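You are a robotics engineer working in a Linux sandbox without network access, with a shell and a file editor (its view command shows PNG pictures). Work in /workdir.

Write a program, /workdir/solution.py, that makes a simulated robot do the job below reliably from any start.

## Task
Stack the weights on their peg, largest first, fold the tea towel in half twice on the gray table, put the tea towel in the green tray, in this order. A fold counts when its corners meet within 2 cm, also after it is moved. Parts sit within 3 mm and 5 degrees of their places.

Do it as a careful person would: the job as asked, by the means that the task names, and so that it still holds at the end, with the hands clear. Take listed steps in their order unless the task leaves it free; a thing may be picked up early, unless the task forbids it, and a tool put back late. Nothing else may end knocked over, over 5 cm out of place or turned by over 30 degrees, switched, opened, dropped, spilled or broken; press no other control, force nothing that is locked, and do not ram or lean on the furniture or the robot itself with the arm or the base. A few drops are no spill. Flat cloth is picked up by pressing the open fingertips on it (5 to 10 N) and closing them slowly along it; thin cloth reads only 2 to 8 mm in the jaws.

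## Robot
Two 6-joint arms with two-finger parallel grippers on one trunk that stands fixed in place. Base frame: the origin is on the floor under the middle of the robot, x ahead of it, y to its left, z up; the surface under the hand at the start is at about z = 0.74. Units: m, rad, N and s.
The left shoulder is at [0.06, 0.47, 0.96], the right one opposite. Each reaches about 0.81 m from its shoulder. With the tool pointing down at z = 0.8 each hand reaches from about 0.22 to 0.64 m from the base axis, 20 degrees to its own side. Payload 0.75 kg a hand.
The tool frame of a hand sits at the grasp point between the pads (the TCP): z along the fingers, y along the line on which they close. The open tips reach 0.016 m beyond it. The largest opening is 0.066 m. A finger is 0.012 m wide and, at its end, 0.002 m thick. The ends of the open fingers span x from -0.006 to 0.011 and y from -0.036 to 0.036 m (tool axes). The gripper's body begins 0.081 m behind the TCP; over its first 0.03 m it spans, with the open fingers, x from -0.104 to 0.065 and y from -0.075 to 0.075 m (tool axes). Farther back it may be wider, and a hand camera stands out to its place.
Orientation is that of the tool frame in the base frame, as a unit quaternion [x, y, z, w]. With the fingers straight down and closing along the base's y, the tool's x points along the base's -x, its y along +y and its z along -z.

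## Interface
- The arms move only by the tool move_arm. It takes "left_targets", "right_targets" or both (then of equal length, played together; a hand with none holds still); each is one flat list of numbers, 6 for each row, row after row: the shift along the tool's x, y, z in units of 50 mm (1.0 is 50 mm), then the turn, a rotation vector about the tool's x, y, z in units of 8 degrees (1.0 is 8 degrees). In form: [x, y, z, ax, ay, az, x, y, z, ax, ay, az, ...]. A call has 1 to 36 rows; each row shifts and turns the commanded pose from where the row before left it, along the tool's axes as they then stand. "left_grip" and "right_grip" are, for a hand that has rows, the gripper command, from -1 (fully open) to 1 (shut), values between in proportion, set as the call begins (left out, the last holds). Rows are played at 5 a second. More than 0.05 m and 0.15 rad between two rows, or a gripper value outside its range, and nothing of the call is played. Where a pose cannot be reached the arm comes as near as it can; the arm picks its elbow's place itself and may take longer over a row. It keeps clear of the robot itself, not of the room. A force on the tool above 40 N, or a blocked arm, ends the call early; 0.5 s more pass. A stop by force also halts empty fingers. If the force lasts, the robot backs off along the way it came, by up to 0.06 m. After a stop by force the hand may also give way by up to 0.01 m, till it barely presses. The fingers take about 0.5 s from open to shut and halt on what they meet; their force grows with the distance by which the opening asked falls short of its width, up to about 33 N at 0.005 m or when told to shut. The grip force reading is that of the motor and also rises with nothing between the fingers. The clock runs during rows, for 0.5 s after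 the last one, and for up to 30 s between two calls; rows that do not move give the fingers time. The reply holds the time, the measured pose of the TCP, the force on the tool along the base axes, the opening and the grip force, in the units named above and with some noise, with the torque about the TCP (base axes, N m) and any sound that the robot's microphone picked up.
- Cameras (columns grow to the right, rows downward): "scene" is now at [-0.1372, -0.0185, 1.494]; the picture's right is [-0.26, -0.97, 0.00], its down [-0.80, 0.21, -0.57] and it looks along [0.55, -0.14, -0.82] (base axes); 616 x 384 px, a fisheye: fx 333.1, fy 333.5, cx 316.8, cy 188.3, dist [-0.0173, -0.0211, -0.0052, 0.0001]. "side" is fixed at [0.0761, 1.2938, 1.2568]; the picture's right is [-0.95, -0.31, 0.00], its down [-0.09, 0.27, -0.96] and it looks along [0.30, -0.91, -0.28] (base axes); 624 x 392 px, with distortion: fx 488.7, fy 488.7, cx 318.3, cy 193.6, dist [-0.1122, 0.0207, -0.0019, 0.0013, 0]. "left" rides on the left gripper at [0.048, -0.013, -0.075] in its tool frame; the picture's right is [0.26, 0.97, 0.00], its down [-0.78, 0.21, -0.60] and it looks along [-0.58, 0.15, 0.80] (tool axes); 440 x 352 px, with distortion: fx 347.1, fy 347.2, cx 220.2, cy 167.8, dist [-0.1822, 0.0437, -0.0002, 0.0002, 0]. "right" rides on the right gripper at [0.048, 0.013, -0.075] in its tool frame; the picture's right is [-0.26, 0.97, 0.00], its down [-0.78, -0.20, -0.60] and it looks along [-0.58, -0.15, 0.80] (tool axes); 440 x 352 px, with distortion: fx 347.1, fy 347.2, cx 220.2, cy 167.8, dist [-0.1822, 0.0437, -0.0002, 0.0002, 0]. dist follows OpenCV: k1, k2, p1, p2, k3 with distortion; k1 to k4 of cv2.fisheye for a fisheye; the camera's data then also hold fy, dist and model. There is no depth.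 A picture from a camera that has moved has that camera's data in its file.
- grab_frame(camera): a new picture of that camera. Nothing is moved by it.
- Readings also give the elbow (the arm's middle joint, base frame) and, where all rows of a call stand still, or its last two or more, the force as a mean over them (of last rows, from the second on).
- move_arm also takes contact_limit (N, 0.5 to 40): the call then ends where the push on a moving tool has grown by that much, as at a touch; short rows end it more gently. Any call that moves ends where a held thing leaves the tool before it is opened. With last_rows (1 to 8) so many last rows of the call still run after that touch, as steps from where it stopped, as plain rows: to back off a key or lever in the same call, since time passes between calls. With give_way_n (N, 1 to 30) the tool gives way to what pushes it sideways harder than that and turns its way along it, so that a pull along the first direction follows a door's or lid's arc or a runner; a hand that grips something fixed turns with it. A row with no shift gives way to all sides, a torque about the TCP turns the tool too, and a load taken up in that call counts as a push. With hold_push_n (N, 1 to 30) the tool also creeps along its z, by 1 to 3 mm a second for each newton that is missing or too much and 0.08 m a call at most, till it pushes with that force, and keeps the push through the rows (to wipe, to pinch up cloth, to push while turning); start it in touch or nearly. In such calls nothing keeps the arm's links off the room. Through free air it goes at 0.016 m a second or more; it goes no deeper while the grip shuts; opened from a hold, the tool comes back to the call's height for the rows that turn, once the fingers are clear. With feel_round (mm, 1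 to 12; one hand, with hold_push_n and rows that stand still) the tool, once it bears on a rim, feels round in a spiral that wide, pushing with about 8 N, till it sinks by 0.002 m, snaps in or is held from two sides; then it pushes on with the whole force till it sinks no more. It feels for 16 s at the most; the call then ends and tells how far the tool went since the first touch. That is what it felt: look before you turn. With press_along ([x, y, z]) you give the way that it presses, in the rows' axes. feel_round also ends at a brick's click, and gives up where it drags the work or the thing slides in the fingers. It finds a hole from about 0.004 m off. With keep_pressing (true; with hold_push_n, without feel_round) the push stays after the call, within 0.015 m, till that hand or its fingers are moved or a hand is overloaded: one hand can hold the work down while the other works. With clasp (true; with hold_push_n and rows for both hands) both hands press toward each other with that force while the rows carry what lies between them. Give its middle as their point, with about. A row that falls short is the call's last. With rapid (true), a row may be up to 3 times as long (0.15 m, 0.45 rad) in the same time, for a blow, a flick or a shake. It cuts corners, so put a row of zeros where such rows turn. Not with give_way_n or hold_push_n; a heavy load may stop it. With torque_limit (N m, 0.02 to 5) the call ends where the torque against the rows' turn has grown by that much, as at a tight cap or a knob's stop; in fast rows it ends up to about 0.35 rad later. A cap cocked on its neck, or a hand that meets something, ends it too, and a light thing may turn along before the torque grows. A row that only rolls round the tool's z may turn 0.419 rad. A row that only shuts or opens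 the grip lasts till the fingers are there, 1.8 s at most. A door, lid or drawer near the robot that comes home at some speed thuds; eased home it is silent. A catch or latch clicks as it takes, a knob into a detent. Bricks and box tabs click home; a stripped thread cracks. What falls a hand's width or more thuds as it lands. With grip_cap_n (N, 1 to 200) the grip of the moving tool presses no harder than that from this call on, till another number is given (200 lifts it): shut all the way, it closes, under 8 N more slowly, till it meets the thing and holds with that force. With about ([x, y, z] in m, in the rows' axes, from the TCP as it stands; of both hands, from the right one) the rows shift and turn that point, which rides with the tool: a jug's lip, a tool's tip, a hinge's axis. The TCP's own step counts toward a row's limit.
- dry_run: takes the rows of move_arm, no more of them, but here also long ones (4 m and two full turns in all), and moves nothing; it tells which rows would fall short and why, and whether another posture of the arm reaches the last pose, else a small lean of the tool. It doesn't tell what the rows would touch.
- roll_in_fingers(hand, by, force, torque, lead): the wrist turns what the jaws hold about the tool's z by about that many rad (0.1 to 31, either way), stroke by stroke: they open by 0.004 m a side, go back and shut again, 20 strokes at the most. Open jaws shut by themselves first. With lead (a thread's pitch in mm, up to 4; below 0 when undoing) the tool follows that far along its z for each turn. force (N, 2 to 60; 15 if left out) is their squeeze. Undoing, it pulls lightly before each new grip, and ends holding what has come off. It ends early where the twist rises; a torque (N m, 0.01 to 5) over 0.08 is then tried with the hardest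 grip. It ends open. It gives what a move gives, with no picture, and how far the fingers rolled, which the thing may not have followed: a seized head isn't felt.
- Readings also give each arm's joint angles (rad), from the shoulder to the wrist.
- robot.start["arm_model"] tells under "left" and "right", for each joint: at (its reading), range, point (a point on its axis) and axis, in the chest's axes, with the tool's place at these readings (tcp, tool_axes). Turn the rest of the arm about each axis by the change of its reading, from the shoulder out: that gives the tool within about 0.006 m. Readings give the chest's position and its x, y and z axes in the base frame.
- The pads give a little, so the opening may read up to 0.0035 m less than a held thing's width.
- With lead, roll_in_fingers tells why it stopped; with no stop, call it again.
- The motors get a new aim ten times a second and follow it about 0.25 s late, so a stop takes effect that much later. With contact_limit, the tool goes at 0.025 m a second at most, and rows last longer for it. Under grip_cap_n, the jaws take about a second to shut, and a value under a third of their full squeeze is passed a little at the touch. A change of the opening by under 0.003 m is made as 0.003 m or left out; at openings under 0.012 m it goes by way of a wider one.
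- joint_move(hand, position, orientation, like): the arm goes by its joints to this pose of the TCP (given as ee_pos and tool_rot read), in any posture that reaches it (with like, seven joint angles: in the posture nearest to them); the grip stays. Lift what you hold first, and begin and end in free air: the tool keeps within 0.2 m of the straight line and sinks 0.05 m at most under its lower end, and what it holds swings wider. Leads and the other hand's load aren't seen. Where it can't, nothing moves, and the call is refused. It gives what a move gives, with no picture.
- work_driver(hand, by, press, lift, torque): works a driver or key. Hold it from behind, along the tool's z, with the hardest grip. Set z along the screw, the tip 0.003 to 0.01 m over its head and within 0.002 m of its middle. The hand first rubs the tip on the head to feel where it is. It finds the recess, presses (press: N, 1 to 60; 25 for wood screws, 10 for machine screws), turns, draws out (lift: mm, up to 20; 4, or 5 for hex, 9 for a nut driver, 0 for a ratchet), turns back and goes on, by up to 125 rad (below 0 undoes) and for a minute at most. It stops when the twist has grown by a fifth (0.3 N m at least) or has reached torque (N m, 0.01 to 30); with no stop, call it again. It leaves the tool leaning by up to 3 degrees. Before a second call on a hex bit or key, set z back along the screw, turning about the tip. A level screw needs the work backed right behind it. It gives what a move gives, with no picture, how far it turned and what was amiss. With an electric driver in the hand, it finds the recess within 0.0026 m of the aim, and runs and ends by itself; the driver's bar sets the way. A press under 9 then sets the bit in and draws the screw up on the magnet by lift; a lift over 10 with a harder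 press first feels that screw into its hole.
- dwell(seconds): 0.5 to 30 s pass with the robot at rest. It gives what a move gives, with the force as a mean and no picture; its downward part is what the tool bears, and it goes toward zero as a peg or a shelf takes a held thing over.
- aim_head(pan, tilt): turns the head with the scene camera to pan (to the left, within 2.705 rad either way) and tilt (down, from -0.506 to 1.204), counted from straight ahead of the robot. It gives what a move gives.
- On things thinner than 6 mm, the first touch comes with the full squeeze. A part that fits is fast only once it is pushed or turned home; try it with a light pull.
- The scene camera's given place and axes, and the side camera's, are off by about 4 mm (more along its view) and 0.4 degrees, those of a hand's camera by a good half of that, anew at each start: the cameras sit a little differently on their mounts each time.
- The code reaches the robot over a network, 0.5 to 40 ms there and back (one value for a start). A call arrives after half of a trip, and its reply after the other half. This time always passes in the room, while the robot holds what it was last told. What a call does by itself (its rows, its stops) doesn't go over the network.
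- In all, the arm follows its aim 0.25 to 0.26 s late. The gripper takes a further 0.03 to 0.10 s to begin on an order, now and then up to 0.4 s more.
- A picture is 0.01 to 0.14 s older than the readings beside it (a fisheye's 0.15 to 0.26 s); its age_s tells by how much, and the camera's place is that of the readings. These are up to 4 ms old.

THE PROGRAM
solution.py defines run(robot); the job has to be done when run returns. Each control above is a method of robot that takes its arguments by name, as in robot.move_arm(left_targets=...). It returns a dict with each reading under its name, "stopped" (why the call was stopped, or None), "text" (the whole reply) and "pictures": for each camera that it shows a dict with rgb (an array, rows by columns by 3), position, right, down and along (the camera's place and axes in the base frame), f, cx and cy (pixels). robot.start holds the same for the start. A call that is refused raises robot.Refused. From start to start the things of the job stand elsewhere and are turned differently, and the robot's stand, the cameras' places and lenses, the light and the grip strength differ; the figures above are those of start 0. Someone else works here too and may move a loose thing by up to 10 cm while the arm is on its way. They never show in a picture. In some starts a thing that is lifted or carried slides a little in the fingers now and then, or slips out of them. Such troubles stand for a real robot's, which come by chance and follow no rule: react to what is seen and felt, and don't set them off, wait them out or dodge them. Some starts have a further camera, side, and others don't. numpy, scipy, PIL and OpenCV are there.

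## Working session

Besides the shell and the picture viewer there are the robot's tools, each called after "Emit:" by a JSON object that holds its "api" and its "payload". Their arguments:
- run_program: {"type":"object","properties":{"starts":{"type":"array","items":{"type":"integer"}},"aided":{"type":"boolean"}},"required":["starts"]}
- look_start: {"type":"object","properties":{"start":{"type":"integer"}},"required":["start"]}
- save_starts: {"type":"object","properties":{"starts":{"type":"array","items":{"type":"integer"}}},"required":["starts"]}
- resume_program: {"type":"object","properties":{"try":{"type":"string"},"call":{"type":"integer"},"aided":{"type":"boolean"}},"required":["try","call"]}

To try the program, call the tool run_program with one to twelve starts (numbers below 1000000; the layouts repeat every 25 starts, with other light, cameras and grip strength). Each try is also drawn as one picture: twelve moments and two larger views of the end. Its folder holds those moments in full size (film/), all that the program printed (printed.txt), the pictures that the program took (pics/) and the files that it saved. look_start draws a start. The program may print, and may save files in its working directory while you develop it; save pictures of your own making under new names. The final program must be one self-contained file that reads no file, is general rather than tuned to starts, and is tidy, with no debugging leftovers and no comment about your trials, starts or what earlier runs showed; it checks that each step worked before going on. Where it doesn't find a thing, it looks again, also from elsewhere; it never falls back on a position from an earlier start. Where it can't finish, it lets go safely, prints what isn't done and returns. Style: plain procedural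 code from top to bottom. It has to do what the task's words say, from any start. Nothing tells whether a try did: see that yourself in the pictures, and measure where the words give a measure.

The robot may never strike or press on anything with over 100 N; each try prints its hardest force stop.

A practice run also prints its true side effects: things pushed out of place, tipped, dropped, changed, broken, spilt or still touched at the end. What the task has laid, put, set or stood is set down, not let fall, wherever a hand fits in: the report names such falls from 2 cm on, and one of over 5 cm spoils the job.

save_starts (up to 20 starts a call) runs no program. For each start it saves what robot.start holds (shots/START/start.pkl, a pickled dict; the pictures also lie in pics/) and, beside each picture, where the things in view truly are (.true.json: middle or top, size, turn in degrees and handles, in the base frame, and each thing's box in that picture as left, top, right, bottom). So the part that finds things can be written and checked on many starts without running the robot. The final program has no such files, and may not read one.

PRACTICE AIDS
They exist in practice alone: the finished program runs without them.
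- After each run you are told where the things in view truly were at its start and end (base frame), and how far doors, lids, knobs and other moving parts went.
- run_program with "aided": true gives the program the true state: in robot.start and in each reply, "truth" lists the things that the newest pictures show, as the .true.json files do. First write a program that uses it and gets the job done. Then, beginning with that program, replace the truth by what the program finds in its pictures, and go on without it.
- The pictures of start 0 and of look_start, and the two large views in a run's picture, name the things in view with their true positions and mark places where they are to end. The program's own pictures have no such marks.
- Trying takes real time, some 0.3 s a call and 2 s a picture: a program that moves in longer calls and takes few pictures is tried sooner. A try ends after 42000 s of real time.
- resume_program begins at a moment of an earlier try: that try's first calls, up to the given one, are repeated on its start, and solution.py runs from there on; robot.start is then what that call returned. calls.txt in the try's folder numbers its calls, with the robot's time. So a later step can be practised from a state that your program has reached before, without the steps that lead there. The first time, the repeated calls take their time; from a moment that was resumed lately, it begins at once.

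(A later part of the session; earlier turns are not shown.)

```bash
cd /workdir; ls; ls src exp dev; wc -l src/*.py; ls runs | tail -12
```

```text
dev
exp
pics
runs
shots
solution.py
src
start0
view
dev:
build.py
cal007.pkl
cfit.py
cross007.pkl
ed.py
fake.py
geo.py
hooks.py
kn.py
layouts.py
lib.py
mont.py
rep.py
res.sh
show.py
t_cal.py
t_k.py
t_lay.py
t_towel.py
tags.py
truepose.py

exp:
cal1.py
cal2.py
cloth1.py
cloth10.py
cloth11.py
cloth12.py
cloth13.py
cloth14.py
cloth15.py
cloth2.py
cloth3.py
cloth4.py
cloth5.py
cloth6.py
cloth7.py
cloth8.py
cloth9.py
com2.py
com3.py
com4.py
com5.py
common.py
hyst.py
known.py

src:
10_head.py
20_geom.py
30_motion.py
35_scene.py
36_stripes.py
40_calib.py
60_towel.py
   26 src/10_head.py
  206 src/20_geom.py
  140 src/30_motion.py
  100 src/35_scene.py
   19 src/36_stripes.py
  185 src/40_calib.py
  300 src/60_towel.py
  976 total
024_start8
024_start9
025_start0
025_start10
025_start13
025_start15
025_start2
025_start24
025_start5
025_start7
025_start8
025_start9
```

```bash
cd /workdir; cat src/10_head.py src/20_geom.py src/30_motion.py
```

```text
"""Stack the ring weights on their peg, fold the tea towel twice and lay it in the green tray."""
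import cv2
import numpy as np
from scipy.linalg import block_diag
from scipy.optimize import least_squares
from scipy.spatial.transform import Rotation

AHEAD, LEFT, UP = np.eye(3)
TABLE_Z = 0.74

JOINTS = [0, 1, 3, 4, 5, 6]
REACH = 0.585
OPENING = 0.066
FINGERTIPS = np.array([0.003, 0.0, 0.016])
FINGER_CORNER = np.array([0.009, 0.033, 0.016])

TOWEL_LENGTH, TOWEL_WIDTH = 0.443, 0.316
STRIPE = 0.0067
STRIPE_INSET = 0.043
END_HOLD, END_DEPTH, END_LEAN = 0.07, 0.023, -0.2
TRAY_HALF = np.array([0.135, 0.115])
TRAY_HEIGHT = 0.03


class Trouble(Exception):
    """A step of the job could not be done."""
# ---------------------------------------------------------------- geometry

def unit(v):
    v = np.asarray(v, float)
    return v / (np.linalg.norm(v, axis=-1, keepdims=True) + 1e-12)


def turn(vector):
    return cv2.Rodrigues(np.asarray(vector, float))[0]


def turn_vector(matrix):
    return Rotation.from_matrix(matrix).as_rotvec()


def frame(position, rotation=np.eye(3)):
    pose = np.eye(4)
    pose[:3, :3], pose[:3, 3] = rotation, position
    return pose


def carry(pose, points):
    return np.asarray(points) @ pose[:3, :3].T + pose[:3, 3]


def shifted(pose, by):
    return frame(pose[:3, 3] + by, pose[:3, :3])


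def between(a, b, part):
    swing = turn(part * turn_vector(b[:3, :3] @ a[:3, :3].T))
    return frame(a[:3, 3] + part * (b[:3, 3] - a[:3, 3]), swing @ a[:3, :3])


def heading(angle):
    return np.array([np.cos(angle), np.sin(angle), 0.0])


def bearing(vector):
    return np.arctan2(vector[1], vector[0])


def on_table(point, height=0.0):
    return np.array([point[0], point[1], TABLE_Z + height])


def pointing(along, closing):
    """Tool axes with the fingers along one direction, closing as nearly as can be along another."""
    along = unit(along)
    closing = unit(closing - along * (closing @ along))
    return np.c_[np.cross(closing, along), closing, along]


def attitude(yaw, lean=0.0, toward=None):
    """Tool axes with the hand camera facing `yaw` and the fingers leaning from straight down `toward` a bearing."""
    pivot = np.cross(heading(yaw if toward is None else toward), UP)
    return turn(lean * pivot) @ turn(yaw * UP) @ np.diag([-1.0, 1.0, -1.0])


# ---------------------------------------------------------------- cameras

def reported_pose(picture):
    axes = np.array([picture["right"], picture["down"], picture["along"]]).T
    return frame(picture["position"], Rotation.from_matrix(axes).as_matrix())


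def project(picture, points, pose=None):
    """Pixels of base-frame points; what the lens cannot see lands far outside the picture."""
    pose = picture["pose"] if pose is None else pose
    local = (np.asarray(points) - pose[:3, 3]) @ pose[:3, :3]
    depth = np.maximum(local[..., 2], 1e-4)
    x, y, k = local[..., 0] / depth, local[..., 1] / depth, picture["dist"]
    r2 = x * x + y * y + 1e-12
    if picture["model"] == "fisheye":
        t = np.arctan(np.sqrt(r2))
        gain = t * np.polyval([k[3], k[2], k[1], k[0], 1.0], t * t) / np.sqrt(r2)
        u, v = x * gain, y * gain
    else:
        x, y, r2 = np.clip(x, -3, 3), np.clip(y, -3, 3), np.minimum(r2, 2.0)
        gain = 1 + r2 * (k[0] + r2 * (k[1] + r2 * k[4]))
        u = x * gain + 2 * k[2] * x * y + k[3] * (r2 + 2 * x * x)
        v = y * gain + k[2] * (r2 + 2 * y * y) + 2 * k[3] * x * y
    return np.stack([u * picture["f"] + picture["cx"], v * picture["fy"] + picture["cy"]], -1)


def rays(picture, pixels, pose=None):
    pose = picture["pose"] if pose is None else pose
    lens = np.array([[picture["f"], 0, picture["cx"]], [0, picture["fy"], picture["cy"]], [0, 0, 1.0]])
    pixels, k = np.asarray(pixels, float).reshape(-1, 1, 2), np.asarray(picture["dist"], float)
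    if picture["model"] == "fisheye":
        flat = cv2.fisheye.undistortPoints(pixels, lens, k)
    else:
        flat = cv2.undistortPointsIter(pixels, lens, k, None, None, (cv2.TERM_CRITERIA_COUNT, 20, 0))
    return unit(np.c_[flat.reshape(-1, 2), np.ones(len(flat))]) @ pose[:3, :3].T


def on_level(picture, pixels, z, pose=None):
    """Where the rays of these pixels meet the level plane at height z."""
    pose = picture["pose"] if pose is None else pose
    way = rays(picture, pixels, pose)
    return pose[:3, 3] + way * ((z - pose[2, 3]) / np.minimum(way[:, 2], -1e-3))[:, None]


def sample(image, pixels, outside=0):
    pixels = np.asarray(pixels, np.float32)
    return cv2.remap(image, pixels[..., 0], pixels[..., 1], cv2.INTER_LINEAR, borderValue=(outside,) * 4)


# ---------------------------------------------------------------- arm kinematics

def make_arm(robot, hand):
    start, model = robot.start, robot.start["arm_model"][hand]
    chest = frame(start["chest position"], Rotation.from_matrix(np.array(start["chest axes"]).T).as_matrix())
    tool = chest @ frame(model["tcp"], Rotation.from_matrix(np.array(model["tool_axes"]).T).as_matrix())
    at = np.array(model["at"])[JOINTS]
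    arm = dict(hand=hand, at=at, q=at.copy(), range=np.array(model["range"])[JOINTS], tool=tool,
               axes=unit(np.array(model["axis"])[JOINTS]) @ chest[:3, :3].T,
               points=carry(chest, np.array(model["point"])[JOINTS]),
               given_mount=np.linalg.inv(tool) @ reported_pose(start["pictures"][hand]),
               errors=np.zeros(14), way=np.zeros(6), trim=np.zeros(6), aim=tool)
    arm["range"][2, 0] = 0.3
    arm["range"][5] *= 0.99
    arm["shoulder"], arm["wrist"] = arm["points"][1], np.linalg.norm(tool[:3, 3] - arm["points"][4])
    take_reading(arm, start)
    return arm


def forward(arm, q):
    """Tool pose and Jacobian at these joint angles."""
    rotation, shift, axes, points = np.eye(3), np.zeros(3), [], []
    for axis, point, angle in zip(arm["axes"], arm["points"], q - arm["at"]):
        axes.append(rotation @ axis)
        points.append(rotation @ point + shift)
        rotation = rotation @ turn(axis * angle)
        shift = points[-1] - rotation @ point
    pose = frame(shift, rotation) @ arm["tool"]
    return pose, np.vstack([np.cross(axes, pose[:3, 3] - points).T, np.transpose(axes)])


def inverse(arm, pose, q):
    """Joint angles near q that bring the tool to the pose, or as near as they can."""
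    for _ in range(25):
        now, jacobian = forward(arm, q)
        miss = np.r_[pose[:3, 3] - now[:3, 3], turn_vector(pose[:3, :3] @ now[:3, :3].T)]
        if np.abs(miss).max() < 2e-5:
            break
        step = np.linalg.solve(jacobian.T @ jacobian + 1e-6 * np.eye(6), jacobian.T @ miss)
        q = q + step * min(1.0, 0.4 / np.abs(step).max())
        q[:5] = np.clip(q[:5], *arm["range"][:5].T)
    return q


def joint_errors(q, errors):
    """True minus read joint angles: fixed offsets, and the sag of shoulder and elbow as the arm reaches out."""
    forearm = np.sin(q[1] + q[2])
    return errors[:6] + np.array([0, errors[12] * (np.sin(q[1]) + forearm - 1.3), errors[13] * (forearm - 1), 0, 0, 0])


def true_pose(arm, q, errors=None):
    return forward(arm, q + joint_errors(q, arm["errors"] if errors is None else errors))[0]


def camera_mount(arm, errors):
    given = arm["given_mount"]
    return frame(given[:3, 3] + errors[6:9], turn(errors[9:12]) @ given[:3, :3])


def take_reading(arm, reply):
    hand = arm["hand"]
    arm["read"] = frame(reply[hand + "_ee_pos"], Rotation.from_quat(reply[hand + "_tool_rot"]).as_matrix())
    arm["q"] = inverse(arm, arm["read"], np.array(reply[hand + "_joint angles"])[JOINTS])
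    arm["pose"] = true_pose(arm, arm["q"])
    arm["width"], arm["force"] = reply[hand + "_width"], np.array(reply[hand + "_ft_force"])


def overreach(arm, pose):
    """How far the wrist would be beyond its comfortable range; negative within it."""
    out = pose[:3, 3] - arm["wrist"] * pose[:3, 2] - arm["shoulder"]
    return np.linalg.norm(out) + 0.3 * max(0.0, -out[2] - 0.02) - REACH


def drawn_in(arm, pose, margin=0.01):
    """The pose, shifted toward the shoulder as far as reaching it needs."""
    for _ in range(3):
        inward = -heading(bearing(pose[:3, 3] - arm["wrist"] * pose[:3, 2] - arm["shoulder"]))
        pose = shifted(pose, max(0.0, overreach(arm, pose) + margin) * inward)
    return pose


def fingertips(arm):
    return carry(arm["pose"], FINGERTIPS)


def tips_at(point, axes):
    return frame(point - axes @ FINGERTIPS, axes)


def leaned_out(arm, point, axes, pivot=None, margin=0.004):
    """The pose with the fingertips at a point, leaning outward about the pivot as far as reaching it needs."""
    outward = unit(np.cross(point - arm["shoulder"], UP))
    pivot = outward if pivot is None else pivot * np.sign(pivot @ outward)
    for lean in np.arange(0, 1.0, 0.02):
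        pose = tips_at(point, turn(pivot * lean) @ axes)
        if overreach(arm, pose) < -margin:
            break
    return pose
# ---------------------------------------------------------------- motion

def play(robot, plans, widths=None, **options):
    """Play equally long lists of aims, given as (arm, aims). Returns why the motion was stopped, or None."""
    for first in range(0, len(plans[0][1]), 36):
        call = dict(options)
        for k, (arm, aims) in enumerate(plans):
            rows = []
            for aim in aims[first:first + 36]:
                step = np.linalg.inv(arm["aim"]) @ aim
                shift, swing = step[:3, 3], turn_vector(step[:3, :3])
                part = min(1.0, 0.049 / (np.linalg.norm(shift) + 1e-9), 0.145 / (np.linalg.norm(swing) + 1e-9))
                rows += [*(part * shift / 0.05), *(part * swing / np.radians(8))]
                arm["aim"] = arm["aim"] @ frame(part * shift, turn(part * swing))
            call[arm["hand"] + "_targets"] = [round(float(v), 6) for v in rows]
            if widths is not None:
                call[arm["hand"] + "_grip"] = float(np.clip(1 - 2 * widths[k] / OPENING, -1, 1))
        reply = robot.move_arm(**call)
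        stopped = reply["stopped"]
        for arm, _ in plans:
            take_reading(arm, reply)
            short = any(key.startswith(arm["hand"]) and "out of reach" in key for key in reply)
            if short and np.linalg.norm(arm["aim"][:3, 3] - arm["read"][:3, 3]) > 0.025:
                stopped = stopped or f"the {arm['hand']} hand cannot reach its goal"
            if short or reply["stopped"]:
                arm["aim"], arm["way"] = arm["read"], np.zeros(6)
        if stopped:
            return stopped
    return None


def joint_lag(q, way):
    """How far friction and gravity keep each joint from its aim, for joints that last turned this way."""
    out = np.sin(q[1] + 0.2) + np.sin(q[1] + q[2]) - 1.1
    return np.array([0.0025, 0.015 + 0.006 * out, 0.008, 0.003, 0.003, 0.003]) * way - [0, 0.003 + 0.02 * out, 0, 0, 0, 0]


def lead_aims(arm, poses):
    """Aims that take the true tool along these poses: each joint is led by as much as it lags."""
    q, aims = arm["q"], []
    for pose in poses:
        goal = inverse(arm, pose, q + joint_errors(q, arm["errors"])) - joint_errors(q, arm["errors"])
        arm["way"] = np.clip(arm["way"] + (goal - q) / 0.002, -1, 1)
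        aims.append(forward(arm, np.clip(goal + joint_lag(goal, arm["way"]) + arm["trim"], *arm["range"].T))[0])
        q = goal
    return aims


def learn_trim(arm):
    """After a move through free air, note the part of the lag that joint_lag does not explain."""
    lag = inverse(arm, arm["aim"], arm["q"]) - arm["q"]
    arm["trim"] += 0.7 * (np.clip(lag - joint_lag(arm["q"], arm["way"]), -0.06, 0.06) - arm["trim"])


def travel(robot, routes, speed=0.2, rest=1, widths=None, free=True, **options):
    """Move arms together through equally many waypoints, given as (arm, poses), easing in and out."""
    paths = [[arm["pose"]] + list(poses) for arm, poses in routes]
    legs = [max(max(np.linalg.norm(path[i + 1][:3, 3] - path[i][:3, 3]) / speed,
                    np.linalg.norm(turn_vector(path[i + 1][:3, :3] @ path[i][:3, :3].T)) / min(0.6, 6 * speed))
                for path in paths) for i in range(len(paths[0]) - 1)]
    marks = np.r_[0, np.cumsum(np.maximum(legs, 1e-6))]
    count = int(np.ceil(marks[-1] * 5)) + 1
    pace = np.minimum(1.0, 0.5 * np.minimum(np.arange(count) + 1, count - np.arange(count)))
    places = np.interp(np.cumsum(pace) / pace.sum() * marks[-1], marks, np.arange(len(marks)))
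    plans = []
    for (arm, _), path in zip(routes, paths):
        index = np.minimum(places.astype(int), len(legs) - 1)
        aims = lead_aims(arm, [drawn_in(arm, between(path[i], path[i + 1], at - i), -0.008) for i, at in zip(index, places)])
        plans.append((arm, aims + aims[-1:] * rest))
    stopped = play(robot, plans, widths, **options)
    if free and not stopped:
        for arm, _ in routes:
            learn_trim(arm)
    return stopped


def settle(robot, goals, within=0.001, tries=4):
    """Nudge hands, given as (arm, pose), till their readings show them at the pose."""
    steer = [0, 1, 4]
    for _ in range(tries):
        plans = []
        for arm, pose in goals:
            miss = pose[:3, 3] - arm["pose"][:3, 3]
            if np.linalg.norm(miss * [1, 1, 0.7]) < within:
                continue
            levers = forward(arm, arm["q"])[1][:3, steer]
            step = np.zeros(6)
            step[steer] = np.clip(np.linalg.solve(levers, miss), -0.04, 0.04)
            step[steer] *= np.abs(step[steer]) * np.linalg.norm(levers, axis=0) > 0.5 * within
            way = np.where(step == 0, arm["way"], np.clip(arm["way"] + 1.5 * np.sign(step), -1, 1))
            step += joint_lag(arm["q"], way) - joint_lag(arm["q"], arm["way"])
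            arm["way"] = way
            plans.append((arm, [forward(arm, inverse(arm, arm["aim"], arm["q"]) + step)[0]] * 2))
        if not plans:
            return None
        stopped = play(robot, plans)
        if stopped:
            return stopped
    return None


def try_go(robot, arm, *poses, width=None, **options):
    return travel(robot, [(arm, poses)], widths=None if width is None else [width], **options)


def demand(stopped):
    if stopped:
        raise Trouble(stopped)


def go(robot, arm, *poses, **options):
    demand(try_go(robot, arm, *poses, **options))


def set_jaws(robot, arms, width, rows=3, **options):
    return play(robot, [(arm, [arm["aim"]] * rows) for arm in arms], [width] * len(arms), **options)


def hand_picture(robot, arm):
    picture = dict(robot.grab_frame(camera=arm["hand"])["pictures"][arm["hand"]])
    picture["q"] = inverse(arm, reported_pose(picture) @ np.linalg.inv(arm["given_mount"]), arm["q"])
    picture["tool"] = true_pose(arm, picture["q"])
    picture["pose"] = picture["tool"] @ camera_mount(arm, arm["errors"])
    picture["hand"], picture["width"] = arm["hand"], arm["width"]
    return picture


def scene_picture(robot, head):
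    picture = dict(robot.grab_frame(camera="scene")["pictures"]["scene"])
    picture["pose"] = reported_pose(picture) @ head
    return picture


def park(robot, arms):
    """Lift the hands and take them out of the head camera's view of the table."""
    routes = []
    for arm in arms:
        lifted = shifted(arm["pose"], max(0.0, TABLE_Z + 0.17 - arm["pose"][2, 3]) * UP)
        routes.append((arm, [lifted, frame([0.27, 1.4 * arm["shoulder"][1], TABLE_Z + 0.27], attitude(0.0))]))
    travel(robot, routes, widths=[OPENING] * len(arms))
```

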